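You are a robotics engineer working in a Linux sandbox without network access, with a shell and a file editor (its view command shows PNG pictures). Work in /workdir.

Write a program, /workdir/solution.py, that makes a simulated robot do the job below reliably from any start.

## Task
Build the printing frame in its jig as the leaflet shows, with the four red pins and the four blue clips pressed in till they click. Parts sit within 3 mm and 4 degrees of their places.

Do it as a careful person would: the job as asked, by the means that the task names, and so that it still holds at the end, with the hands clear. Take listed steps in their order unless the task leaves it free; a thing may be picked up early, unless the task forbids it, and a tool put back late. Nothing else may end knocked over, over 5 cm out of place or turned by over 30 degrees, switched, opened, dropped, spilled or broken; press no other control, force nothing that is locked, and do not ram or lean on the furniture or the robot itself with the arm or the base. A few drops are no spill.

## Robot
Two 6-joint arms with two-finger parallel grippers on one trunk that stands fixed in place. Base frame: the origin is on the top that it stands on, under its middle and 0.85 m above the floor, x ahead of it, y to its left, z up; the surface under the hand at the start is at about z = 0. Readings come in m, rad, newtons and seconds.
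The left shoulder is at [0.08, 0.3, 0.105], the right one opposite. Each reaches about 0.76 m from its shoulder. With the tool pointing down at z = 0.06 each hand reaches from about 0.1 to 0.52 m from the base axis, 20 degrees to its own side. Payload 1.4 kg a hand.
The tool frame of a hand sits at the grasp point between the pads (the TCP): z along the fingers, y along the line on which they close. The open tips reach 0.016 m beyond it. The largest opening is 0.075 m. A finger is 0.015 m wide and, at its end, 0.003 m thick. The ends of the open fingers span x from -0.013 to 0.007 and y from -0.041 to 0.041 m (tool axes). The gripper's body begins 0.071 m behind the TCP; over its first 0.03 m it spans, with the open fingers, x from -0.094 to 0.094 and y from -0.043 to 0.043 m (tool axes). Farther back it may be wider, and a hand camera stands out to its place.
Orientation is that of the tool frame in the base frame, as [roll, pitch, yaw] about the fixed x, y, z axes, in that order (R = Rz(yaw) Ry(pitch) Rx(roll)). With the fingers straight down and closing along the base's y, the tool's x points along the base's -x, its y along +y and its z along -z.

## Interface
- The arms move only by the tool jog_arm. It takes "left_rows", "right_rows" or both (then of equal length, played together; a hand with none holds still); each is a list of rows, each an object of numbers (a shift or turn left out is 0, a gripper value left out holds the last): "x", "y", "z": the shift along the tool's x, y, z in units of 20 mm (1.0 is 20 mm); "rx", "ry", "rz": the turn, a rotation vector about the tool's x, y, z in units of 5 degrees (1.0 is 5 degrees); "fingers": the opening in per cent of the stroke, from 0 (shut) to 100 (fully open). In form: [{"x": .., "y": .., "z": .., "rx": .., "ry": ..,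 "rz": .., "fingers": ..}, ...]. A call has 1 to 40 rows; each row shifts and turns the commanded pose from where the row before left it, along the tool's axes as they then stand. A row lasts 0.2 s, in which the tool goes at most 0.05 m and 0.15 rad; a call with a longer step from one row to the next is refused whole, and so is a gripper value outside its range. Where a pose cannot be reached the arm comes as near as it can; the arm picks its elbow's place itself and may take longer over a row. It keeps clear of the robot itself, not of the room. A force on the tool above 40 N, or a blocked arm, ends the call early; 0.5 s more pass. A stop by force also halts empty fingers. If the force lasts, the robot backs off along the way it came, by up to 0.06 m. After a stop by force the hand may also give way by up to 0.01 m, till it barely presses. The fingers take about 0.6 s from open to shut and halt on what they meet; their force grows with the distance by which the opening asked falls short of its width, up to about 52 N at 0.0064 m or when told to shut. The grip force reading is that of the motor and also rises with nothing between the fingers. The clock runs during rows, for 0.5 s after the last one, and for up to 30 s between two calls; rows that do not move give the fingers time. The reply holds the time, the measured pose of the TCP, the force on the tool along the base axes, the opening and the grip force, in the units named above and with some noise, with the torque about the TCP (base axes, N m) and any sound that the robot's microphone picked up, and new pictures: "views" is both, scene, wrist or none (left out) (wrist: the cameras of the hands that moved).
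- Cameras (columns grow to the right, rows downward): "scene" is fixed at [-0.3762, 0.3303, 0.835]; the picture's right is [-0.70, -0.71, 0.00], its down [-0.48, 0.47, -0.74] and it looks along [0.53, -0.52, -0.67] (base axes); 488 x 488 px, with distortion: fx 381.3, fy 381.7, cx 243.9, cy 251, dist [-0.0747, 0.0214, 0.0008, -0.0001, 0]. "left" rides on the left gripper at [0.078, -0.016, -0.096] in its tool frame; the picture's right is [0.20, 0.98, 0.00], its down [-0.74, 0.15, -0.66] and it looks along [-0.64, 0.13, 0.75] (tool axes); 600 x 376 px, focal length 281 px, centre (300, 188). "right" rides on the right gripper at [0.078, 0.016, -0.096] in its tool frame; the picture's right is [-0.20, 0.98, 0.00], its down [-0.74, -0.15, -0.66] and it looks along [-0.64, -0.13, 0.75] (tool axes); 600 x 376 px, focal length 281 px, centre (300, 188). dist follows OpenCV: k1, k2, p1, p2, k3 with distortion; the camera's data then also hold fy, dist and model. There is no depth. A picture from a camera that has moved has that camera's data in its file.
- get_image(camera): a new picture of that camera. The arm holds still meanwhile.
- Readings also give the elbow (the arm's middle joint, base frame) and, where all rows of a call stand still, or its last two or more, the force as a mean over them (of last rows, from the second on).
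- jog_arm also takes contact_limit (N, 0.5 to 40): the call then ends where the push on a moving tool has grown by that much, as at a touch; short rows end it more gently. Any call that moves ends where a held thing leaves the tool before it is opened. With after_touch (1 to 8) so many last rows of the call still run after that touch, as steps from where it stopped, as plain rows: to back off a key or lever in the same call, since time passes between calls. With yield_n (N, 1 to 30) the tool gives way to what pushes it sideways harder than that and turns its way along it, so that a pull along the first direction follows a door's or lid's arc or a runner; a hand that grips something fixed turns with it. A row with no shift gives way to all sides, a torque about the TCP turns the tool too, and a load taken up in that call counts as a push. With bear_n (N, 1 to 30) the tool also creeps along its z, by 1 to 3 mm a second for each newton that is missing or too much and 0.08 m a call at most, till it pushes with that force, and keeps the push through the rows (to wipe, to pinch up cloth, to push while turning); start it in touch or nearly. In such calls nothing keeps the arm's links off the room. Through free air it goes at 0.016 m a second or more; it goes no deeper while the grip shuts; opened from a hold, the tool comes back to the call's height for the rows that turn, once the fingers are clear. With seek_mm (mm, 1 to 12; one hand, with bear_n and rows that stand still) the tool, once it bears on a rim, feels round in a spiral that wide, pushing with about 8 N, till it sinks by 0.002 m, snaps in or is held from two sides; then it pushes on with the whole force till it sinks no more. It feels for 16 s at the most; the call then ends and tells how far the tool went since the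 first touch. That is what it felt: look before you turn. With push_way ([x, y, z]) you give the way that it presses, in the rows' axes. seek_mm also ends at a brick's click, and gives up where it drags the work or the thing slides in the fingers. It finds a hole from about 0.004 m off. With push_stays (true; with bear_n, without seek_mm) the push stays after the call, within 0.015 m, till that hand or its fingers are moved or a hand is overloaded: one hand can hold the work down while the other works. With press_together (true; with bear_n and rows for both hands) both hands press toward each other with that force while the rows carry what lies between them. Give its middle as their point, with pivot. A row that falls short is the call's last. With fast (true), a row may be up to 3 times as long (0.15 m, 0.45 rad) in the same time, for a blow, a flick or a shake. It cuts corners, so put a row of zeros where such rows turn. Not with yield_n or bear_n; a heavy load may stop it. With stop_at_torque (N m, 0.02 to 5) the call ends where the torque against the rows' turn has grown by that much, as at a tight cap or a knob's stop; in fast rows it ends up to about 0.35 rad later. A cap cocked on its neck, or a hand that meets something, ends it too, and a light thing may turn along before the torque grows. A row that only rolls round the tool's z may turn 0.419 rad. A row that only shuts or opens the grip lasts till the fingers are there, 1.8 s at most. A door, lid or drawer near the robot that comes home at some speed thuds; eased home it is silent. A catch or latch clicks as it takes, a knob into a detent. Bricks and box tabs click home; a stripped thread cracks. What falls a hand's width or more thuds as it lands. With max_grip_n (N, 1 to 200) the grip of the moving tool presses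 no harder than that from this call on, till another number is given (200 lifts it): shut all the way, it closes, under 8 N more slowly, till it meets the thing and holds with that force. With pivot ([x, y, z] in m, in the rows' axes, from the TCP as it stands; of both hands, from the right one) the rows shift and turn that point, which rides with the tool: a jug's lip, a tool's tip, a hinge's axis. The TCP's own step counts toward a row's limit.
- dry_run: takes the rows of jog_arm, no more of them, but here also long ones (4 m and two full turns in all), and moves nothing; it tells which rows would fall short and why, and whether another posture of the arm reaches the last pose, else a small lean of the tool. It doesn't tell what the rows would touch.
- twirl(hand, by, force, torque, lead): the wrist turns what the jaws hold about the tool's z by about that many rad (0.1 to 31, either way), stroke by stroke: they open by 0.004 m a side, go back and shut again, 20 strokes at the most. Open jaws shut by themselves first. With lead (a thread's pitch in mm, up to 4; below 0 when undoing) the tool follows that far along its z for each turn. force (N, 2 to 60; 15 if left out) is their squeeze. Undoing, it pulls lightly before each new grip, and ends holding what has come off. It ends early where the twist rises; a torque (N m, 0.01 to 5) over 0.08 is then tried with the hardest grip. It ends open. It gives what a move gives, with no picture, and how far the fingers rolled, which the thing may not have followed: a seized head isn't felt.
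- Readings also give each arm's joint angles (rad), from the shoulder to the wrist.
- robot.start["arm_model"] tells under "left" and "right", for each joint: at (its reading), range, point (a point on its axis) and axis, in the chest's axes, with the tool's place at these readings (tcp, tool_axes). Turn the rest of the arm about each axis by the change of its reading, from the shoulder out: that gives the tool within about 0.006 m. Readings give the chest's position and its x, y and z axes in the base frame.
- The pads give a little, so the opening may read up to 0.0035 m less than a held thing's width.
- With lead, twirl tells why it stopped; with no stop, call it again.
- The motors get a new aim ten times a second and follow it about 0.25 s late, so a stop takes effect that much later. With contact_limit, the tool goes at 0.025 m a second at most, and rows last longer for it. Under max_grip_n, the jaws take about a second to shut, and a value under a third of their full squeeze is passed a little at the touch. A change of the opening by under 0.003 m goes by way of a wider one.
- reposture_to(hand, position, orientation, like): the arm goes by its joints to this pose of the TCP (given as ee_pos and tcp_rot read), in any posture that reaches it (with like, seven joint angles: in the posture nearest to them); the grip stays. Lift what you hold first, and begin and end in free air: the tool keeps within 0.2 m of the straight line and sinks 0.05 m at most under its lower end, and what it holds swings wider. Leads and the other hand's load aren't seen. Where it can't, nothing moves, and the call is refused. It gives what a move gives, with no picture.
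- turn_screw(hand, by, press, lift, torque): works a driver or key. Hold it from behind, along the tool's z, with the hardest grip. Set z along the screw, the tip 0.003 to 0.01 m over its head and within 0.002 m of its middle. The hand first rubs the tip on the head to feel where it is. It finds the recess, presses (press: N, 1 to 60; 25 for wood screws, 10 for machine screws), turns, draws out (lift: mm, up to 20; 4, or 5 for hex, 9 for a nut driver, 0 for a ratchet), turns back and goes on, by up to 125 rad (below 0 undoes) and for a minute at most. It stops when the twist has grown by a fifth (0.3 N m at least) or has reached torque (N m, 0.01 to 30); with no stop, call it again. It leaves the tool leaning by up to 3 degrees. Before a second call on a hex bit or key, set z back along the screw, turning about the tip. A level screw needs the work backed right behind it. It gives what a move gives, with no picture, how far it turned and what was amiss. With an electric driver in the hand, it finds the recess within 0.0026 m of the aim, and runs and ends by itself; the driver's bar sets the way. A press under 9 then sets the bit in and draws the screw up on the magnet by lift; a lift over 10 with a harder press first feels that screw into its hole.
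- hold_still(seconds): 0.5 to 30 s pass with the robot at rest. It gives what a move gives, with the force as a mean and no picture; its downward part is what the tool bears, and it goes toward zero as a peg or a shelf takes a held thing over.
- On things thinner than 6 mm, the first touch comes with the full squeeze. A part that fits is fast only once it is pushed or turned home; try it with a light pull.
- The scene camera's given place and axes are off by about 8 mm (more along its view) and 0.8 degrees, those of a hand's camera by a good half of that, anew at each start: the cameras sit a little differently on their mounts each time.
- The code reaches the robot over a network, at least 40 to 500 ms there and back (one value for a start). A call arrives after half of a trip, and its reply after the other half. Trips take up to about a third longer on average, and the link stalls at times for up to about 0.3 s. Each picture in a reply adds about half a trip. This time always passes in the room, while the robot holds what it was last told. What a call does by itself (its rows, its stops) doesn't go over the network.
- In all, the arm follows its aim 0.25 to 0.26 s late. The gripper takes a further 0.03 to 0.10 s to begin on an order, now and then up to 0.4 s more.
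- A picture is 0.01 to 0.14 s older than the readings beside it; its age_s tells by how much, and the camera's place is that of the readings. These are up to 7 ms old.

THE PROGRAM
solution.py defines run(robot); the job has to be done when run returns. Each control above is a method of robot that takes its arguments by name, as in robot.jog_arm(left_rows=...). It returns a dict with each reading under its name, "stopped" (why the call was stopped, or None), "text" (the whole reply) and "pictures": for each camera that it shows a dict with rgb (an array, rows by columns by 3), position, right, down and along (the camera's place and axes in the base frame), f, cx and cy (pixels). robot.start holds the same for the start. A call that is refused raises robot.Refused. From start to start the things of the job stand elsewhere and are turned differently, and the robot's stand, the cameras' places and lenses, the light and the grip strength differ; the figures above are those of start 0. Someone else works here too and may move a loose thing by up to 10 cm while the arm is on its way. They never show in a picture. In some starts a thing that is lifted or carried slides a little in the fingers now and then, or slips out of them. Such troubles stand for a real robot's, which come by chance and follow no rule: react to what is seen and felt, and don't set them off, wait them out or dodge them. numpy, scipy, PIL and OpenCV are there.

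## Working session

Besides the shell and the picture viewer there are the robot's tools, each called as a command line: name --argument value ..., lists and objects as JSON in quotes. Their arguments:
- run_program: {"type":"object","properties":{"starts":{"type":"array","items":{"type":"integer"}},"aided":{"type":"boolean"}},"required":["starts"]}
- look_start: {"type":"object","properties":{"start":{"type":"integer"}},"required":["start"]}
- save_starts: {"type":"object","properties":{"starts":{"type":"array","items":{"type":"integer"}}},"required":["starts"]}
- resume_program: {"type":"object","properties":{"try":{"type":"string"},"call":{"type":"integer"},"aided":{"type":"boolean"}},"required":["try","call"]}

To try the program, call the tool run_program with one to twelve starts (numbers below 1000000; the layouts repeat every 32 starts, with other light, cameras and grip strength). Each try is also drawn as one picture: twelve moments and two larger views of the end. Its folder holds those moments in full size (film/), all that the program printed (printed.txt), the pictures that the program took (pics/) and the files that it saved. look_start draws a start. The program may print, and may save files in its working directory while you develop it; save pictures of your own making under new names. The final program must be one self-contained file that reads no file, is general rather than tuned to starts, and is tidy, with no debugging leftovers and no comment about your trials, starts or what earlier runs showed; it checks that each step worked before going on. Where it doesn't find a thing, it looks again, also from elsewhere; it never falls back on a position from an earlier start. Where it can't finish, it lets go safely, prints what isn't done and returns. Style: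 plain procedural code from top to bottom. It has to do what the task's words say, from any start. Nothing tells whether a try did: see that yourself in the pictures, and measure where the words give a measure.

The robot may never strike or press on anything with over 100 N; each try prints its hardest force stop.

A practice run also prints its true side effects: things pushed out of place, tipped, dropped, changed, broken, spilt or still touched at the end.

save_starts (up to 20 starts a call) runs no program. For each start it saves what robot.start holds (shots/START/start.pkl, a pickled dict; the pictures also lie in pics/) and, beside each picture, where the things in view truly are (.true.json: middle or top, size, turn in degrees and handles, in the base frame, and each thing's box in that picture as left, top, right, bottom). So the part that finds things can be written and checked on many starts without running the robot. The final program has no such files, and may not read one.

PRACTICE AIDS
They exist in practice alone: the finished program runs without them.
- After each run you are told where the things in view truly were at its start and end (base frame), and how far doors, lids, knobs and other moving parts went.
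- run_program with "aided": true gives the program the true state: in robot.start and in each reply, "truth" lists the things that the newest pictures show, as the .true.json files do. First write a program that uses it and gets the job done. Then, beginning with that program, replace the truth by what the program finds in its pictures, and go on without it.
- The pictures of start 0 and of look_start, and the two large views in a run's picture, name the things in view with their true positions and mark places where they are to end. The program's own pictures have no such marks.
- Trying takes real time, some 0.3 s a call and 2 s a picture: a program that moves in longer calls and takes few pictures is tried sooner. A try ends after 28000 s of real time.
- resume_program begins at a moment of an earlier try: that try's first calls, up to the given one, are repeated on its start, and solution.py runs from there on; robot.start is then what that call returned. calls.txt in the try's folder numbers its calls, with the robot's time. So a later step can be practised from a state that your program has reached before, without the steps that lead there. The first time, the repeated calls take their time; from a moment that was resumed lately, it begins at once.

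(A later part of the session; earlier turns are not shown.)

```bash
cd /workdir && ls && wc -l src/*
```

```text
__pycache__
ba2.py
build.py
dbg.py
dev.py
devrun.py
e1.py
ed.py
errm.py
errm2.py
ev.py
g1.pkl
kin.py
lagm.py
lay.py
lay2.py
mem.txt
mont.py
o1.txt
o2.txt
ortho.py
pics
plot.py
pv.py
runs
sfm.py
shots
solution.py
src
src_bak1
src_bak2
src_bak3
start0
sv.py
t1.py
t10.py
t11.py
t12.py
t13.py
t14.py
t15.py
t16.py
t17.py
t18.py
t19.py
t2.py
t20.py
t21.py
t22.py
t23.py
t24.py
t25.py
t26.py
t27.py
t28.py
t29.py
t3.py
t30.py
t31.py
t32.py
t33.py
t34.py
t35.py
t36.py
t37.py
t4.py
t5.py
t6.py
t7.py
t8.py
t9.py
tf.sh
tt.py
v
x1.py
x2.py
x3.py
x4.py
x5.py
x6.py
x7.py
zv.py
   84 src/00_head.py
  178 src/10_shapes.py
  156 src/20_arms.py
   45 src/22_room.py
  195 src/25_motion.py
  153 src/30_edges.py
  172 src/32_search.py
  159 src/35_looking.py
   91 src/40_survey.py
  263 src/50_plans.py
  248 src/60_handling.py
  118 src/80_run.py
 1862 total
```

```bash
cd /workdir && cat src/00_head* src/10_shapes* src/20_arms* src/22_room*
```

```text
"""Builds the printing frame in its jig: long bars, short bars, pins, mesh panel, clips.

The arms' readings are some degrees off, so each arm first calibrates itself and its camera
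on the jig. Parts are found by colour, measured by fitting their edges in the hand cameras,
and measured again in the fingers before they are set down.

Poses are 4 x 4 matrices in the base frame, lengths are in metres unless MM is beside them.
A part's own frame has x along it, y toward its rebate and z up from its underside.
"""
import contextlib
import itertools
from types import SimpleNamespace

import cv2
import numpy as np
from scipy.optimize import linear_sum_assignment
from scipy.spatial import ConvexHull
from scipy.spatial.transform import Rotation

MM = 0.001
DEG = np.pi / 180


class Stuck(Exception):
    """A step failed for good."""


# ---------------------------------------------------------------- poses

def pose(shift=(0, 0, 0), turn=(0, 0, 0)):
    result = np.eye(4)
    result[:3, :3] = cv2.Rodrigues(np.array(turn, float))[0]
    result[:3, 3] = shift
    return result


def flat_pose(x, y, z, yaw=0.0):
    return pose((x, y, z), (0, 0, yaw))


def inverse(frame):
    result = np.eye(4)
    result[:3, :3] = frame[:3, :3].T
    result[:3, 3] = -frame[:3, 3] @ frame[:3, :3]
    return result


def between(start, end):
    """Shift and turn from one pose to another, in the axes of the first."""
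    step = inverse(start) @ end
    return np.r_[step[:3, 3], Rotation.from_matrix(step[:3, :3]).as_rotvec()]


def nudged(frame, step):
    return frame @ pose(step[:3], step[3:6])


def raised(frame, height):
    return pose((0, 0, height)) @ frame


def placed(frame, points):
    """Points of a frame as its parent has them, for one or many poses of the frame."""
    if frame.ndim == 2:
        return np.asarray(points, float) @ frame[:3, :3].T + frame[:3, 3]
    return points @ np.swapaxes(frame[..., :3, :3], -1, -2) + frame[..., None, :3, 3]


def yaw_of(frame):
    return np.arctan2(frame[1, 0], frame[0, 0])


def levelled(frame, height):
    return flat_pose(*frame[:2, 3], height, yaw_of(frame))


def tilt_of(frame):
    return np.arccos(np.clip(frame[2, 2], -1, 1))


def length(vector):
    return np.linalg.norm(vector, axis=-1)


# ---------------------------------------------------------------- shapes

def box(x0, x1, y0, y1, z0, z1):
    return np.sort(np.array([(x0, y0, z0), (x1, y1, z1)], float), axis=0) * MM


def box_corners(block):
    return np.array(list(itertools.product(*block.T)))


def lathe(x, y, profile, sides=36):
    """Points of an upright round body, from (height, radius) pairs."""
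    angles = np.arange(sides) * 2 * np.pi / sides
    return np.array([(x + r * np.cos(a), y + r * np.sin(a), z)
                     for z, r in profile for a in angles]) * MM


def walls_of(points):
    """The planes that bound a convex body, as rows (normal, offset)."""
    return np.unique(ConvexHull(points).equations.round(6), axis=0)


def within(points, blocks):
    return np.any([((points > b[0]) & (points < b[1])).all(1) for b in blocks], axis=0)


def face_rims(blocks, pitch):
    """Samples on the rims of the open faces of joined boxes: point, way into the face, normal."""
    axes, samples, hair = np.eye(3), [], 0.1 * MM
    for block, (up, across, along), top, side in itertools.product(
            blocks, itertools.permutations(range(3)), (0, 1), (0, 1)):
        count = max(1, round((block[1, along] - block[0, along]) / pitch))
        points = np.zeros((count, 3))
        points[:, up], points[:, across] = block[top, up], block[side, across]
        points[:, along] = np.linspace(block[0, along], block[1, along], 2 * count + 1)[1::2]
        normal, inward = axes[up] * (2 * top - 1), axes[across] * (1 - 2 * side)
        covered = within(points + hair * (normal + inward), blocks)
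        goes_on = within(points - hair * (normal + inward), blocks)
        walled = within(points + hair * (normal - inward), blocks)
        samples += [(p, inward, normal) for p in points[~covered & (walled | ~goes_on)]]
    return samples


def hole_rim(x, y, z, radius, up, count=20):
    ways = lathe(0, 0, [(0, 1)], count) / MM
    return [((np.array([x, y, z]) + radius * way) * MM, way, np.array([0, 0, up])) for way in ways]


def make_shape(key, blocks=(), rims=(), dots=(), rounds=(), bodies=()):
    """key weighs red, green and blue so that the part's faces outshine what is round them.
    dots are the rims of small spots of another colour, rounds are bodies that are known by their outline."""
    bodies = [box_corners(b) for b in blocks] + list(bodies)
    corners, rims = np.vstack(bodies), np.array([*rims, *dots]).reshape(-1, 3, 3)
    shape = SimpleNamespace(key=key, rims=rims, is_dot=np.arange(len(rims))[::-1] < len(dots), rounds=rounds,
                            bodies=bodies, solids=[walls_of(body) for body in bodies], corners=corners,
                            skin=np.vstack([corners, rims[::5, 0]]), middle=(corners.min(0) + corners.max(0)) / 2,
                            size=length(np.ptp(corners, axis=0)) / 2)
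    shape.pieces = [(shape, np.eye(4))]
    return shape


PLATE, STOP_TOP, BAR_HEIGHT, LAP, REBATE_FLOOR, PEG_TOP = 16, 25, 24, 12, 20, 33
PEGS = [(x, 3.3) for x in (-68, -32, 32, 68)]
PIN_SHAFT = [(0, 2.1), (4, 3.9), (22, 3.9)]
PIN_HEAD = [(22, 8.2), (23, 8.9), (32, 8.9), (33, 8.2)]
SIGNS = list(itertools.product((1, -1), repeat=2))


def jig_shape():
    stops, rims = [], []
    for sx, sy in SIGNS:
        for (x0, x1, y0, y1), ramp_side in (((133.5, 141, 71.5, 111), (sx, 0, 0)),
                                            ((90, 131, 103.5, 111), (0, sy, 0)),
                                            ((65.5, 94, 58.5, 66.5), (0, -sy, 0))):
            stops.append(box(sx * x0, sx * x1, sy * y0, sy * y1, PLATE, STOP_TOP))
            rims += [r for r in face_rims(stops[-1:], 3 * MM)
                     if r[2][2] > 0 and r[1] @ ramp_side < 0.5]
    return make_shape((1, 1, 1), stops + [box(-145, 145, -115, 115, 0, PLATE)], rims)


def plate_shape():
    blocks = [box(-145, 145, -115, 115, 0, PLATE)]
    return make_shape((2, -1, -1), blocks, face_rims(blocks, 8 * MM))


def rack_shape():
    blocks = [box(-100, 100, -15, 15, 0, 24)]
    holes = [rim for x in (-75, -25, 25, 75) for rim in hole_rim(x, 0, 24, 4.4, 1, 12)]
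    return make_shape((1, 0, -1), blocks, face_rims(blocks, 4 * MM) + holes)


def long_bar_shape():
    blocks = [box(-130, 130, -15, 15, 0, LAP), box(-99.4, 99.4, -15, 15, LAP, REBATE_FLOOR),
              box(-99.4, 99.4, -15, 8.8, REBATE_FLOOR, BAR_HEIGHT)]
    rims = face_rims(blocks, 3 * MM)
    for x in (-115, 115):
        rims += hole_rim(x, 0, LAP, 4.5, 1) + hole_rim(x, 0, 0, 4.5, -1)
    return make_shape((1, 0, -1), blocks, rims, [rim for x, y in PEGS for rim in hole_rim(x, y, PEG_TOP, 1.8, 1, 12)],
                      bodies=[lathe(x, y, [(BAR_HEIGHT, 2.8), (PEG_TOP, 1.6)], 6) for x, y in PEGS])


def short_bar_shape():
    blocks = [box(-69.4, 69.4, -15, 15, 0, REBATE_FLOOR), box(-69.4, 69.4, -15, 8.8, REBATE_FLOOR, BAR_HEIGHT),
              box(69.4, 100, -15, 15, LAP, BAR_HEIGHT), box(-69.4, -100, -15, 15, LAP, BAR_HEIGHT)]
    rims = face_rims(blocks, 3 * MM)
    for x in (-85, 85):
        rims += hole_rim(x, 0, BAR_HEIGHT, 4.5, 1) + hole_rim(x, 0, LAP, 4.5, -1)
    return make_shape((1, 0, -1), blocks, rims)


def mesh_shape():
    rim = [box(-97.6, 97.6, 60.8 * s, 74.6 * s, 0, 3.4) for s in (1, -1)]
    rim += [box(90.8 * s, 104.6 * s, -67.6, 67.6, 0, 3.4) for s in (1, -1)]
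    rim += [box(90.8 * s, 102.4 * s, -29.5, 29.5, 3.4, 14.2) for s in (1, -1)]
    return make_shape((0, 0, 1), rim + [box(-90.8, 90.8, -60.8, 60.8, 0.5, 1)], face_rims(rim, 4 * MM))


def clip_shape():
    """Its rounded edges make it look a little smaller than 60 x 22 x 10 mm."""
    blocks = [box(-29.83, 29.83, -10.83, 10.83, 0.17, 9.83)]
    rims = face_rims(blocks, 2 * MM)
    for x in (-18, 18):
        rims += hole_rim(x, 0, 9.83, 3.5, 1) + hole_rim(x, 0, 0.17, 3.5, -1)
    return make_shape((-1, 0, 1), blocks, rims)


def pin_shape():
    top = [(point, -outward, up) for point, outward, up in hole_rim(0, 0, 32.6, 8.55, 1, 24)]
    return make_shape((1, -1, 0), rims=top, rounds=[lathe(0, 0, PIN_SHAFT), lathe(0, 0, PIN_HEAD)],
                      bodies=[lathe(0, 0, PIN_SHAFT, 12), lathe(0, 0, PIN_HEAD, 18)])


SHAPES = {"jig": jig_shape(), "plate": plate_shape(), "pin rack": rack_shape(),
          "long bar": long_bar_shape(), "short bar": short_bar_shape(), "mesh": mesh_shape(),
          "clip": clip_shape(), "pin": pin_shape()}
BOARD = 8 * MM


def places(turns, spots):
    return [flat_pose(0, 0, PLATE * MM, turn * DEG) @ pose(np.multiply(spot, MM)) for turn in turns for spot in spots]


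# Where the parts belong, in the jig's axes and in the leaflet's order. Once pinned, the frame is one body.
PLACES = {"long bar": places((0, 180), [(0, -85, 0)]),
          "short bar": places((90, 270), [(0, -115, 0)]),
          "pin": places((0, 180), [(-115, -85, 2), (115, -85, 2)]),
          "mesh": places([0], [(0, 0, REBATE_FLOOR)]),
          "clip": places((0, 180), [(x, -85 + PEGS[0][1], BAR_HEIGHT) for x in (-50, 50)])}
IN_FRAME = ("long bar", "short bar", "pin")
SHAPES["frame"] = SimpleNamespace(pieces=[(SHAPES[kind], place) for kind in IN_FRAME for place in PLACES[kind]])

# Colours as hue, the hue's leeway, least and most saturation, and the chroma that counts in full.
BROWN, WOOD, GREEN = (10, 22, 0.13, 0.6, 8), (36, 11, 0.3, 0.8, 30), (125, 55, 0.05, 0.3, 4)
BLUE, RED, YELLOW = (223, 13, 0.35, 1.1, 140), (0, 13, 0.45, 1.1, 130), (50, 9, 0.5, 1.1, 60)


def kind_facts(count, colour, patch, levels, leaning):
    """How many there are, the patch that they show from above and how high over the ground,
    and how far they may lean about x and y."""
    return SimpleNamespace(count=count, colour=colour, patch=np.array(patch) * MM, levels=np.array(levels) * MM,
                           doubt=np.r_[6 * MM, 6 * MM, 5 * MM, leaning, 0.1])


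KINDS = {"long bar": kind_facts(2, WOOD, (260, 30), [20], (0.15, 0.03)),
         "pin rack": kind_facts(1, WOOD, (200, 30), [24], (0.002, 0.002)),
         "short bar": kind_facts(2, WOOD, (200, 30), [22], (0.15, 0.03)),
         "pin": kind_facts(4, RED, (18, 18), [29, 9], (0.2, 0.2)),
         "mesh": kind_facts(1, YELLOW, (182, 122), [4], (0.03, 0.03)),
         "clip": kind_facts(4, BLUE, (60, 22), [9], (0.2, 0.12))}


def new_part(kind, frame):
    """seat is the place in the frame that the part has been put in, if any; home tells that it is done."""
    return SimpleNamespace(kind=kind, shape=SHAPES[kind], pose=frame, seat=None, home=False, failures=0)


def middle(part):
    return placed(part.pose, part.shape.middle)
# ---------------------------------------------------------------- the arms' geometry

# The elbow is kept more bent than it has to be, as a nearly straight arm follows its aims badly.
JOINT_RANGE = np.array([(-2.5, -1.5, 0.51, -1.52, 0.3, -2.045), (2.5, 2.0, 3.0, 1.52, 2.84, 2.045)])
JOINT_AXES = np.array([(0, 0, 1), (0, 1, 0), (0, 1, 0), (0, 1, 0), (-1, 0, 0), (0, 0, 1)])
FOOT, SHOULDER, UPPER_ARM, FOREARM = (0.06, 0.3), (0.02, 0, 0.105), 0.264, (-0.06, 0, 0.245)
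WRIST, TCP, HAND_WEIGHT_AT = 0.074, (0.044, 0, 0.1663), (-0.035, 0, -0.09)
HAND_BALLS = np.array([(-23, 0, -38, 93), (97, -23, -83, 38), (-32, 0, -71, 105)]) * MM


def links(arm, joints):
    """The frame of each joint and, last, of the tool, in an arm without errors, for one or many postures."""
    steps = np.tile(np.eye(4), (*joints.shape[:-1], 7, 1, 1))
    steps[..., :3, 3] = (FOOT[0], FOOT[1] * arm.side, 0), SHOULDER, (0, 0, UPPER_ARM), FOREARM, (0, 0, WRIST), (0, 0, 0), TCP
    turns = JOINT_AXES * (joints - (0, 0, 0, 0, np.pi / 2, 0))[..., None]
    steps[..., :6, :3, :3] = Rotation.from_rotvec(turns.reshape(-1, 3)).as_matrix().reshape(*joints.shape, 3, 3)
    return np.array(list(itertools.accumulate(np.moveaxis(steps, -3, 0), np.matmul)))


def jacobian(frames, point):
    axes = np.einsum("jab,jb->ja", frames[:6, :3, :3], JOINT_AXES)
    return np.vstack([np.cross(axes, point - frames[:6, :3, 3]).T, axes.T])


def plain_joints(arm, tool):
    """Joint angles of an arm without errors for one or many tool poses; nan out of reach."""
    wrist = tool[..., :3, 3] - tool[..., :3, :3] @ TCP - (FOOT[0], FOOT[1] * arm.side, 0)
    swing = np.arctan2(wrist[..., 1], wrist[..., 0])
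    cos, sin = np.cos(swing)[..., None], np.sin(swing)[..., None]
    outward, sideways = cos * tool[..., 0, :3] + sin * tool[..., 1, :3], cos * tool[..., 1, :3] - sin * tool[..., 0, :3]
    pitch = np.arctan2(outward[..., 2], tool[..., 2, 2]) % (2 * np.pi)
    out = length(wrist[..., :2]) - SHOULDER[0] - WRIST * np.sin(pitch)
    up = wrist[..., 2] - SHOULDER[2] - WRIST * np.cos(pitch)
    forearm = length(FOREARM)
    with np.errstate(invalid="ignore"):
        bend = np.arccos((out ** 2 + up ** 2 - UPPER_ARM ** 2 - forearm ** 2) / (2 * UPPER_ARM * forearm))
    shoulder = np.arctan2(out, up) - np.arctan2(forearm * np.sin(bend), UPPER_ARM + forearm * np.cos(bend))
    elbow = bend - np.arctan2(FOREARM[0], FOREARM[2])
    return np.stack([swing, shoulder, elbow, pitch - shoulder - elbow,
                     np.arccos(np.clip(-sideways[..., 2], -1, 1)),
                     np.arctan2(sideways[..., 0], sideways[..., 1])], axis=-1)


# What the readings miss, as usual value and spread: the foot's pose, the joints' zeros, their sag
# per metre of the hand's lever, their play, and the camera's pose on its mount.
AT_FOOT, ZERO, SAG, PLAY, MOUNT = (slice(k, k + 6) for k in range(0, 30, 6))
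USUAL_ERRORS = np.array([(0, 0, 0, 0, -13, 0), (0, 0, 0, 0, 0, 0), (0, 22, 0, 120, 75, 4),
                         (-2.7, -1.2, 0, -1.3, -2.8, -1.8), (0, 0, 0, 0, 0, 0)]).ravel() * 1e-3
ERROR_SPREAD = np.array([(14, 14, 3, 5, 6, 1), (12, 10, 10, 45, 45, 45), (0.1, 6, 12, 25, 20, 5),
                         (0.4, 0.4, 0.4, 0.4, 0.4, 0.4), (3, 3, 7, 5, 5, 5)]).ravel() * 1e-3


def levers(arm, angles):
    """The lever of the hand's weight about each joint."""
    frames = links(arm, angles)
    return -jacobian(frames, placed(frames[-1], HAND_WEIGHT_AT))[2]


def joint_errors(arm, errors, readings, way):
    """What the readings lack of the true angles; way tells how each joint last turned."""
    return errors[ZERO] + errors[SAG] * levers(arm, readings + errors[ZERO]) + errors[PLAY] * way


def foot_error(arm, errors):
    foot = pose((FOOT[0], FOOT[1] * arm.side, 0))
    return nudged(foot, errors[AT_FOOT]) @ inverse(foot)


def foot_of(arm):
    return np.array([FOOT[0], FOOT[1] * arm.side, 0]) + arm.errors[AT_FOOT][:3]


def true_tool(arm, errors, readings, way):
    return foot_error(arm, errors) @ links(arm, readings + joint_errors(arm, errors, readings, way))[-1]


def tool_of(arm):
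    return true_tool(arm, arm.errors, arm.readings, arm.way)


def angles_of(arm):
    return arm.readings + joint_errors(arm, arm.errors, arm.readings, arm.way)


def angles_for(arm, tool):
    return plain_joints(arm, inverse(foot_error(arm, arm.errors)) @ tool)


def tool_at(arm, angles):
    return foot_error(arm, arm.errors) @ links(arm, angles)[-1]


def joint_room(arm, angles):
    """How far the tightest joint is from the end of its range; below zero out of reach."""
    readings = angles - arm.errors[ZERO]
    room = np.minimum(readings - JOINT_RANGE[0], JOINT_RANGE[1] - readings).min(-1)
    return np.nan_to_num(room, nan=-1.0)


def body_room(arm, angles):
    """About how far the hand is from where the robot halts it before a foot, a shoulder or the trunk."""
    centres = placed(links(arm, np.nan_to_num(angles) - arm.errors[ZERO])[-1], HAND_BALLS[:, :3] * (1, arm.side, 1))
    x, y, z = np.moveaxis(centres, -1, 0)
    aside, shoulder_top = np.abs(np.abs(y) - FOOT[1]), np.where(y * arm.side > 0, 0.097, 0.4)
    foot, shoulder = (length(np.clip(np.stack(beyond, -1), 0, None)) for beyond in (
        (np.abs(x - 0.049) - 0.013, aside - 0.08, z - 0.038), (np.abs(x - 0.056), aside, z - shoulder_top)))
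    return (np.min([foot, shoulder - 0.032, np.hypot(x + 0.007, y) + 0.006], 0) - HAND_BALLS[:, 3]).min(-1)


# ---------------------------------------------------------------- the hand's shape

STROKE, TIP = 75 * MM, 15 * MM
FINGER = np.array([(15, -3, 7.7, 2.5), (-13, -22, 8.2, 6.5), (-50, -46, 8.5, 25), (-64, -50, 9, 25)])
HAND_BODY = [box(-94, 12, -45, 45, -170, -64), box(12, 94, -35, 35, -125, -78)]


def finger_parts(gap):
    """Corners of the fingers' convex pieces in the tool frame, from FINGER's cuts (z, x, x, thickness)."""
    cuts = [np.array([(x, y, z) for x in (near, far) for y in (0, thick)]) * MM + (0, gap / 2, 0)
            for z, far, near, thick in FINGER]
    return [np.vstack(pair) * (1, side, 1) for pair in zip(cuts, cuts[1:]) for side in (1, -1)]


def finger_cut(z):
    return [np.interp(-z, -FINGER[:, 0], column) for column in FINGER.T[1:]]


def finger_skin():
    """Points on the shut fingers, and the side toward which each opens."""
    points = []
    for z in np.r_[15:-13:-4, -13:-65:-10]:
        far, near, thick = finger_cut(z)
        points += [(x, y, z) for x in np.linspace(far, near, 4) for y in (0, thick)]
    return np.vstack([points, np.multiply(points, (1, -1, 1))]) * MM, np.repeat([1, -1], len(points))


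def body_skin(margin=6 * MM):
    points = []
    for low, high in HAND_BODY:
        grid = np.array(list(itertools.product(*map(np.linspace, low - margin, high + margin, (8, 7, 3)))))
        points.append(grid[~within(grid, [(low, high)]) & (grid[:, 2] > low[2]) | (grid[:, 2] > high[2])])
    return np.vstack(points)


(FINGER_SKIN, FINGER_SIDE), BODY_SKIN = finger_skin(), body_skin()


def hand_skin(gaps):
    """Points on the hand in the tool frame, for one or many openings."""
    sides = np.r_[FINGER_SIDE, np.zeros(len(BODY_SKIN))][:, None] * (0, 0.5, 0)
    return np.vstack([FINGER_SKIN, BODY_SKIN]) + np.multiply.outer(gaps, sides)


def lowest(frames, points):
    """Height of the lowest of these points, for one or many poses of their frame."""
    return (frames[..., 2, :3] @ points.T).min(-1) + frames[..., 2, 3]
# ---------------------------------------------------------------- maps of heights

WORK_AREA = np.array([(-0.04, -0.92), (0.76, 0.56)])
MAP_X, MAP_Y = np.meshgrid(*(np.arange(low, high - MM / 2, MM) for low, high in WORK_AREA.T), indexing="ij")


def cells(points):
    index = np.rint((points[..., :2] - WORK_AREA[0]) / MM).astype(int)
    return tuple(np.clip(index[..., k], 0, MAP_X.shape[k] - 1) for k in (0, 1))


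def widened(heights, millimetres):
    return cv2.dilate(heights, cv2.getStructuringElement(cv2.MORPH_ELLIPSE, (2 * millimetres + 1,) * 2))


def rectangle(x, y, depth, width):
    return (np.abs(MAP_X - x) < depth / 2) & (np.abs(MAP_Y - y) < width / 2)


def walls_round(jig_place, arms):
    """Heights to keep off: the leaflet and ink behind the jig, the sample screen with its squeegee on the left,
    and the robot's feet and trunk."""
    x, y = jig_place
    heights = np.clip(4 * (MAP_X - x - 0.24), 0, 0.3) * (MAP_Y > y - 0.12)
    screen = rectangle(x + 0.113, y + 0.62, 0.44, 0.36) & ~rectangle(x + 0.113, y + 0.62, 0.36, 0.28)
    heights = np.max([heights, 0.027 * screen, 0.068 * rectangle(x - 0.075, y + 0.62, 0.116, 0.244)], 0)
    for x, y, _ in map(foot_of, arms):
        heights[rectangle(x, y, 0.08, 0.206)] = 0.024
        heights[np.hypot(MAP_X - x, MAP_Y - y) < 0.06] = 0.6
    heights[np.hypot(MAP_X, MAP_Y) < 0.05] = 0.6
    return np.float32(np.where(heights > 0, heights, -3 * MM))


def relief(parts):
    heights = np.full(MAP_X.shape, -1, np.float32)
    for body in sorted((placed(part.pose, b) for part in parts for b in part.shape.bodies), key=lambda b: b[:, 2].max()):
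        outline = cv2.convexHull(np.int32((body[:, 1::-1] - WORK_AREA[0, ::-1]) / MM * 16))
        cv2.fillConvexPoly(heights, outline, float(body[:, 2].max()), shift=4)
    return heights


def clash(heights, frames, points):
    """How deep the deepest point lies under the map, for one or many poses of the points' frame."""
    world = placed(frames, points)
    return (heights[cells(world)] - world[..., 2]).max(-1)
```

```bash
cd /workdir && cat src/25_motion* src/30_edges*
```

```text
# ---------------------------------------------------------------- moving

FRICTION = np.array([8, 2.5, 13, 21, 18, 15.5]) * 1e-3
FRICTION_PER_LEVER = np.array([0, 66, 18, 0, 0, 0]) * 1e-3
DROOP_PER_LEVER = np.array([0, -9, -13, 0, -38, 0]) * 1e-3
STIFFNESS = np.array([80, 80, 80, 10, 10, 10])
SMALLEST_TURN = np.array([0.8, 0.8, 0.8, 1.5, 1.5, 2.5]) * 1e-3
CLEAR_HEIGHT, CARRY_HEIGHT = 80 * MM, 66 * MM


def tool_reading(arm, reply):
    turn = Rotation.from_euler("xyz", reply[arm.name + "_tcp_rot"])
    return pose(reply[arm.name + "_ee_pos"], turn.as_rotvec())


def camera_reading(picture):
    turn = Rotation.from_matrix(np.column_stack([picture[k] for k in ("right", "down", "along")]))
    return pose(picture["position"], turn.as_rotvec())


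def take_readings(arm, reply):
    arm.reply = reply
    arm.readings = plain_joints(arm, tool_reading(arm, reply))
    arm.gap = reply[arm.name + "_finger_gap"]
    arm.sounds += str(reply.get("heard") or "")
    arm.picture = (reply.get("pictures") or {}).get(arm.name)


def new_arm(robot, name):
    """aim is the joints' command, bias what it needs beyond their friction, load what the hand holds."""
    arm = SimpleNamespace(robot=robot, name=name, side=1 if name == "left" else -1, errors=USUAL_ERRORS.copy(),
                          way=np.zeros(6), bias=np.zeros(6), load=None, grip=None, planned_grip=None,
                          picked_at=None, sounds="", parked=False, walls=None, setbacks=[])
    take_readings(arm, robot.start)
    arm.mount = inverse(tool_reading(arm, robot.start)) @ camera_reading(robot.start["pictures"][name])
    regain(arm)
    return arm


def lead(arm, angles):
    """How far the aim has to be ahead of the joints for them to go on turning."""
    lever = levers(arm, angles)
    return arm.bias + DROOP_PER_LEVER * lever + arm.way * (FRICTION + FRICTION_PER_LEVER * np.abs(lever))


def regain(arm):
    """Sets the command to where the arm stands, when it is not known."""
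    reply, arm.aim = arm.reply, arm.readings
    try:
        take_readings(arm, arm.robot.reposture_to(hand=arm.name, position=reply[arm.name + "_ee_pos"],
                                                  orientation=reply[arm.name + "_tcp_rot"],
                                                  like=reply[arm.name + "_joint angles"]))
    except arm.robot.Refused:
        arm.aim = arm.readings + lead(arm, arm.readings)


def send(arm, aims, opening=None, picture=False, rest=1, **options):
    """Plays joint aims as rows, one row each unless the step is too long. Raises Stuck if they are cut short.
    The fingers move once the hand is under way."""
    rows, frame, arm.parked = [], links(arm, arm.aim)[-1], False
    for begin, end in zip([arm.aim, *aims], aims):
        halves = np.array([links(arm, aim)[-1] for aim in np.linspace(begin, end, 3)])
        step = np.abs([between(*halves[:2]), between(*halves[1:])]).max(0) * 2
        for aim in np.linspace(begin, end, int(max(length(step[:3]) / 0.04, length(step[3:]) / 0.125)) + 2)[1:]:
            step, frame = between(frame, links(arm, aim)[-1]), links(arm, aim)[-1]
            rows.append(dict(zip(("x", "y", "z", "rx", "ry", "rz"), np.r_[step[:3] / 0.02, step[3:] / (5 * DEG)].tolist())))
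    rows += [{"x": 0} for _ in range(rest)]
    if opening is not None:
        rows[len(rows) // 3]["fingers"] = float(np.clip(100 * opening / STROKE, 0, 100))
    for first in range(0, len(rows), 40):
        views = "wrist" if picture and first + 40 >= len(rows) else "none"
        take_readings(arm, arm.robot.jog_arm(**{arm.name + "_rows": rows[first:first + 40]}, views=views, **options))
        trouble = arm.reply["stopped"] or ("short by" in arm.reply["text"] and "it could not follow")
        if trouble:
            harmless = not (arm.reply["stopped"] or len(aims) or picture)
            regain(arm)
            if not harmless:
                raise Stuck(f"the {arm.name} arm was stopped: {trouble}")
    arm.aim = aims[-1] if len(aims) else arm.aim


def drive(arm, path, free=True, **options):
    """Takes the joints through these true angles, each aimed ahead by its friction.

    A free move is one that should touch nothing: its error goes into the bias.
    """
    aims, here, turned = [arm.aim], angles_of(arm), np.zeros(6, bool)
    for angles in path:
        turning = np.abs(angles - here) > SMALLEST_TURN
        arm.way, here = np.where(turning, np.sign(angles - here), arm.way), np.where(turning, angles, here)
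        readings = here - joint_errors(arm, arm.errors, here - arm.errors[ZERO], arm.way)
        aims.append(np.where(turning, np.clip(readings + lead(arm, here), *JOINT_RANGE), aims[-1]))
        turned |= turning
    send(arm, aims[1:], **options)
    if free:
        arm.bias = np.clip(arm.bias + 0.25 * turned * np.clip(here - angles_of(arm), -0.015, 0.015), -0.02, 0.02)


def eased(count):
    return (1 - np.cos(np.linspace(0, np.pi, count + 1)[1:])) / 2


def line(arm, begin, end, pace=12 * MM):
    """True angles along the straight line between two tool poses, as far as it can be reached."""
    step = between(begin, end)
    way = max(length(step[:3]), 0.2 * length(step[3:]))
    if way < 0.1 * MM:
        return []
    path = angles_for(arm, np.array([nudged(begin, step * share) for share in eased(int(way / pace) + 2)]))
    return list(itertools.takewhile(lambda angles: joint_room(arm, angles) > -0.06, path))


def lines(arm, tools, pace):
    """True angles from where the tool is, straight through each of these poses."""
    return [angles for pair in zip([tool_of(arm), *tools], tools) for angles in line(arm, *pair, pace)]


def miss(arm, tool):
    """How far the worst point of the load, or else of the fingertips, is from where this tool pose would have it.
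    Height counts half."""
    points = placed(arm.grip, arm.load.shape.corners) if arm.load else box_corners(box(-15, 15, -15, 15, 0, 15))
    return length((placed(tool, points) - placed(tool_of(arm), points)) * (1, 1, 0.5)).max()


def settle(arm, tool, within, tries, free=True):
    for _ in range(tries):
        if miss(arm, tool) < within:
            break
        drive(arm, lines(arm, [tool], 6 * MM), free)


def arrive(arm, tool, path, leeway, free=True, **options):
    """Follows a path to a tool pose and makes sure that the hand has got there."""
    drive(arm, path, free, **options)
    settle(arm, tool, 1.2 * MM, 3, free)
    if miss(arm, tool) > leeway:
        raise Stuck(f"something is in the way of the {arm.name} hand")


def bulk(arm):
    """Points on the hand and on what it holds, in the tool frame."""
    points = hand_skin(arm.gap)
    return np.vstack([points, placed(arm.grip, arm.load.shape.skin)]) if arm.load else points


def lifted_clear(arm, angles, points, floor):
    """These angles, or the like with the tool raised until none of the points is under the floor's map."""
    for _ in range(30):
        tool = tool_at(arm, angles)
        lack = clash(floor, tool, points)
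        if lack < 0.5 * MM:
            break
        higher = angles_for(arm, raised(tool, min(lack, 10 * MM)))
        angles = higher if joint_room(arm, higher) > 0.02 else angles - (0, 0.02, 0, 0, 0, 0)
    return angles


def crossing(arm, begin, end, points, floor):
    """A way between two postures above the floor, bowed in or out as far as the walls and the robot's body ask."""
    shares = eased(int(np.abs((end - begin) * (2, 2, 2, 1, 1, 1)).max() / (0.07 if arm.load else 0.1)) + 2)[:, None]
    walls, tried = widened(arm.walls, 12), []
    for bow in (0, -0.2, 0.2, -0.4, 0.4, -0.7):
        path = begin + (end - begin) * shares + bow * np.sin(np.pi * shares) * (0, 1, -1.35, 0.35, 0, 0)
        path = np.array([lifted_clear(arm, angles, points, floor) for angles in path])
        depth = np.maximum(clash(walls, tool_at(arm, path), points), 15 * MM - body_room(arm, path))
        tried.append((np.clip(depth, 0, 0.03).sum() + 0.05 * abs(bow), list(path)))
        if depth.max() < 0:
            break
    return min(tried, key=lambda t: t[0])[1]


def travel(arm, tool, **options):
    """Up, across and down to a tool pose."""
    points, goal = bulk(arm), angles_for(arm, tool)
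    if joint_room(arm, goal) < 0:
        raise Stuck(f"the {arm.name} arm cannot reach")
    floor = np.clip(widened(arm.walls, 12) + 18 * MM, CARRY_HEIGHT if arm.load else CLEAR_HEIGHT, CLEAR_HEIGHT + 6 * MM)
    begin, end = (lifted_clear(arm, angles, points, floor) for angles in (angles_of(arm), goal))
    path = lines(arm, [tool_at(arm, begin)], 20 * MM) + crossing(arm, begin, end, points, floor)
    drive(arm, path + line(arm, tool_at(arm, end), tool), **options)


def park(arm):
    if not arm.parked:
        travel(arm, tool_at(arm, np.array([1.3 * arm.side, 0.1, 1.35, 1.3, np.pi / 2, 0])))
        arm.parked = True


def make_way(job, arm):
    """Parks the other arm. A stop of one arm also resets the command of the parked one."""
    for other in job.arms:
        if other is not arm:
            park(other)
    if arm.parked:
        regain(arm)
# ---------------------------------------------------------------- fitting shapes to pictures

def project(view, points):
    """Pixel (as an array index) and depth of points in the base frame."""
    local = (points - view.camera[:3, 3]) @ view.camera[:3, :3]
    depth = np.maximum(local[..., 2], 1e-3)
    return local[..., :2] / depth[..., None] * view.focal + view.centre, depth


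def in_picture(view, pixels, border):
    size = np.array(view.rgb.shape[1::-1])
    return ((pixels > border) & (pixels < size - 1 - border)).all(-1)


def sample(image, pixels):
    grid = pixels.astype(np.float32)
    return np.float32(cv2.remap(image, grid[..., 0], grid[..., 1], cv2.INTER_LINEAR, borderMode=cv2.BORDER_REPLICATE))


def hidden(eye, points, frame, solids, grow):
    """Which points lie behind one of the convex solids, each grown by so much."""
    back = inverse(frame)
    eye, rays = placed(back, eye), placed(back, points) - placed(back, eye)
    result = np.zeros(len(points), bool)
    for walls in solids:
        slope = rays @ walls[:, :3].T + 1e-12
        reach = (grow - walls[:, 3] - walls[:, :3] @ eye) / slope
        enter = np.where(slope < 0, reach, 0).max(1)
        result |= enter < np.where(slope > 0, reach, 1).min(1)
    return result


def round_outline(view, frame, body):
    """Points on a round body's outline, with the outline's direction, in the body's frame."""
    pixels, _ = project(view, placed(frame, body))
    ring = cv2.convexHull(pixels.astype(np.float32), returnPoints=False)[:, 0]
    loop = np.r_[ring, ring[0]]
    way = np.r_[0, np.cumsum(length(np.diff(pixels[loop], axis=0)))]
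    marks = np.linspace(0, way[-1], int(np.clip(way[-1] / 3, 10, 60)), endpoint=False)
    points, ahead, behind = (np.column_stack([np.interp(marks + lead, way, c, period=way[-1]) for c in body[loop].T])
                             for lead in (0, 0.7, -0.7))
    return points, ahead - behind, body.mean(0) - points


def visible_edges(view, shape, frame, others):
    """Edge samples that the view should show: points in the part's frame, normals in the picture,
    the change of colour that is expected along these, and whether they run across the part.

    On the outline that change is toward the part's own colour; within it, upper faces are the brighter ones.
    """
    eye = view.camera[:3, 3]
    points, inward, normals = shape.rims.transpose(1, 0, 2)
    sight, along = placed(inverse(frame), eye) - points, np.cross(normals, inward)
    facing = ((normals * sight).sum(1) > 0.12 * length(sight)) & ~(shape.is_dot & (length(sight) > 0.2))
    groups = [[values[facing] for values in (points, along, inward, normals @ frame[2, :3] > 0.6,
                                             shape.is_dot, shape.is_dot | (np.abs(along[:, 0]) < 0.999))]]
    for number, body in enumerate(shape.rounds):
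        points, along, inward = round_outline(view, frame, body)
        groups.append([points, along, inward, *(np.full(len(points), flag) for flag in (False, False, number > 0))])
    points, along, inward, upward, is_dot, across = (np.concatenate(values) for values in zip(*groups))
    world = placed(frame, points)
    pixels, depth = project(view, world)
    along, inward = (project(view, placed(frame, points + w / (length(w)[:, None] + 1e-12) * 1e-4))[0] - pixels
                     for w in (along, inward))
    normals = along[:, ::-1] * (1, -1) / (length(along)[:, None] + 1e-12)
    normals *= np.sign((normals * inward).sum(1))[:, None]
    seen = in_picture(view, pixels, 3) & (depth > 0.03)
    seen[seen] = ~hidden(eye, world[seen], frame, shape.solids, -0.1 * MM)
    seen[seen] = ~hidden(eye, world[seen], view.tool, view.hand, 1.2 * MM)
    near = [other for other in others if length(middle(other) - frame[:3, 3]) < other.shape.size + shape.size + 0.05]
    for other in near:
        seen[seen] = ~hidden(eye, world[seen], other.pose, other.shape.solids, -0.1 * MM)
    beyond = placed(view.camera, np.c_[(pixels - normals - view.centre) / view.focal, np.ones(len(points))])[seen]
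    inner = np.zeros(len(points), bool)
    for other_pose, solids in [(frame, shape.solids)] + [(o.pose, o.shape.solids) for o in near if o.shape.key == shape.key]:
        inner[seen] |= hidden(eye, beyond, other_pose, solids, 0)
    used = seen & (~inner | upward)
    keys = np.where((inner & ~is_dot)[used, None], (1, 1, 1), shape.key)
    return points[used], normals[used], keys / length(keys)[:, None], across[used]


def edges_of_pieces(view, shape, frame, others):
    """The visible edges of all of a shape's pieces, in the shape's frame."""
    pieces, edges = [SimpleNamespace(shape=piece, pose=frame @ offset) for piece, offset in shape.pieces], []
    for piece, (_, offset) in zip(pieces, shape.pieces):
        points, *rest = visible_edges(view, piece.shape, piece.pose, [*(p for p in pieces if p is not piece), *others])
        edges.append((placed(offset, points), *rest))
    return [np.concatenate(values) for values in zip(*edges)]


def find_edges(view, pixels, normals, keys, reach):
    """How far along each normal the nearest strong change of the expected kind lies, in pixels,
    its trust (0 to 1), and how much of it is a rise in brightness (-1 to 1)."""
    steps = np.arange(-np.ceil(reach) - 1.5, np.ceil(reach) + 1.6, 0.5)
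    line = pixels[:, None] + normals[:, None] * steps[:, None]
    side = normals[:, None, ::-1] * (1, -1)
    profile = sum(sample(view.rgb, line + s * side) for s in (-1.2, 0, 1.2)) / 3
    change, steps = (profile[:, 4:] - profile[:, :-4]) / 2, steps[2:-2]
    rise, wanted = length(change), np.einsum("nsc,nc->ns", change, keys)
    shade = np.sqrt(np.clip(160 / (profile[:, 2:-2].max(2) + 1), 1, 3))
    worth = np.minimum(rise, 5 * wanted) * shade
    peak = (rise[:, 1:-1] >= rise[:, :-2]) & (rise[:, 1:-1] > rise[:, 2:])
    score = np.where(peak, np.sqrt(np.clip(worth[:, 1:-1], 0, 40)), 0) * np.exp(-(steps[1:-1] / reach) ** 2)
    rows, best = np.arange(len(rise)), score.argmax(1) + 1
    before, top, after = (rise[rows, best + k] for k in (-1, 0, 1))
    fine = np.clip((after - before) / np.maximum(2 * top - before - after, 1e-3) / 2, -0.5, 0.5)
    trust = np.clip((worth[rows, best] - 3) / 7, 0, 1) * (score.max(1) > 0)
    return steps[best] + 0.5 * fine, trust, change[rows, best].mean(1) * 3 ** 0.5 / (top + 1e-3)


def edge_terms(view, frame, edges, shift, reach):
    """Misfit of each edge sample, its trust, and its slopes: for a step of the part, glare, a shift of the picture."""
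    points, normals, keys, _ = edges
    pixels, depth = project(view, placed(frame, points))
    misfit, trust, brighter = find_edges(view, pixels + shift, normals, keys, reach)
    lean = -(normals * (pixels - view.centre)).sum(1)
    pull = np.c_[normals * view.focal, lean] / depth[:, None] @ view.camera[:3, :3].T @ frame[:3, :3]
    return misfit + normals @ shift, trust, np.c_[pull, np.cross(points, pull), -brighter], normals


def fit(shape, views, guess, doubt, reach=8, others=()):
    """Fits a shape's edges to the views. doubt is the spread round the guess, in the shape's axes or as columns.

    The result has the pose, its information matrix, the number of edge samples that were found
    where they belong (hits) and their share of those that should show, along and across (quality). Several views may
    each be shifted by their slack, as the camera's pose is not known exactly.
    """
    frame, step = guess, np.zeros(7 + 2 * len(views))
    slacks = [view.slack if len(views) > 1 else 0.001 for view in views]
    prior = np.diag(1 / np.r_[np.ones(6), 0.3, np.repeat(slacks, 2)] ** 2)
    prior[:6, :6] = np.linalg.inv(doubt @ doubt.T if doubt.ndim == 2 else np.diag(doubt ** 2))
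    for turn, width in enumerate(np.r_[np.geomspace(max(reach, 2), 2, 5), 2, 2]):
        if turn % 2 == 0:
            edges = [edges_of_pieces(view, shape, frame, others) for view in views]
        terms = []
        for k, view in enumerate(views):
            if len(edges[k][0]):
                misfit, trust, slope, normals = edge_terms(view, frame, edges[k], step[7 + 2 * k:9 + 2 * k], width)
                terms.append((misfit, trust, np.c_[slope, np.kron(np.eye(len(views))[k], normals)]))
        if not terms:
            return SimpleNamespace(pose=guess, information=np.zeros((6, 6)), hits=0, quality=0.0)
        misfit, trust, slope = (np.concatenate(t) for t in zip(*terms))
        step[:6] = 0
        pull = prior[:, :6] @ between(frame, guess)
        for scale in width * np.array([0.8, 0.5, 0.3, 0.25]):
            weight = trust / (1 + ((misfit - slope @ step) / scale) ** 2) ** 2 / (0.5 * width) ** 2
            information = slope.T @ (slope * weight[:, None])
            step = np.linalg.solve(information + prior, slope.T @ (weight * misfit) + pull)
        frame = nudged(frame, step)
    hit, across = trust * (np.abs(misfit - slope @ step) < 0.9), np.concatenate([e[3] for e in edges])
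    quality = np.sqrt(np.prod([(hit[group].sum() + 3 * hit.mean()) / (group.sum() + 3) for group in (across, ~across)]))
    shared = information[:6, 6:] @ np.linalg.solve((information + prior)[6:, 6:], information[6:, :6])
    return SimpleNamespace(pose=frame, information=information[:6, :6] - shared, hits=hit.sum(), quality=quality)
```

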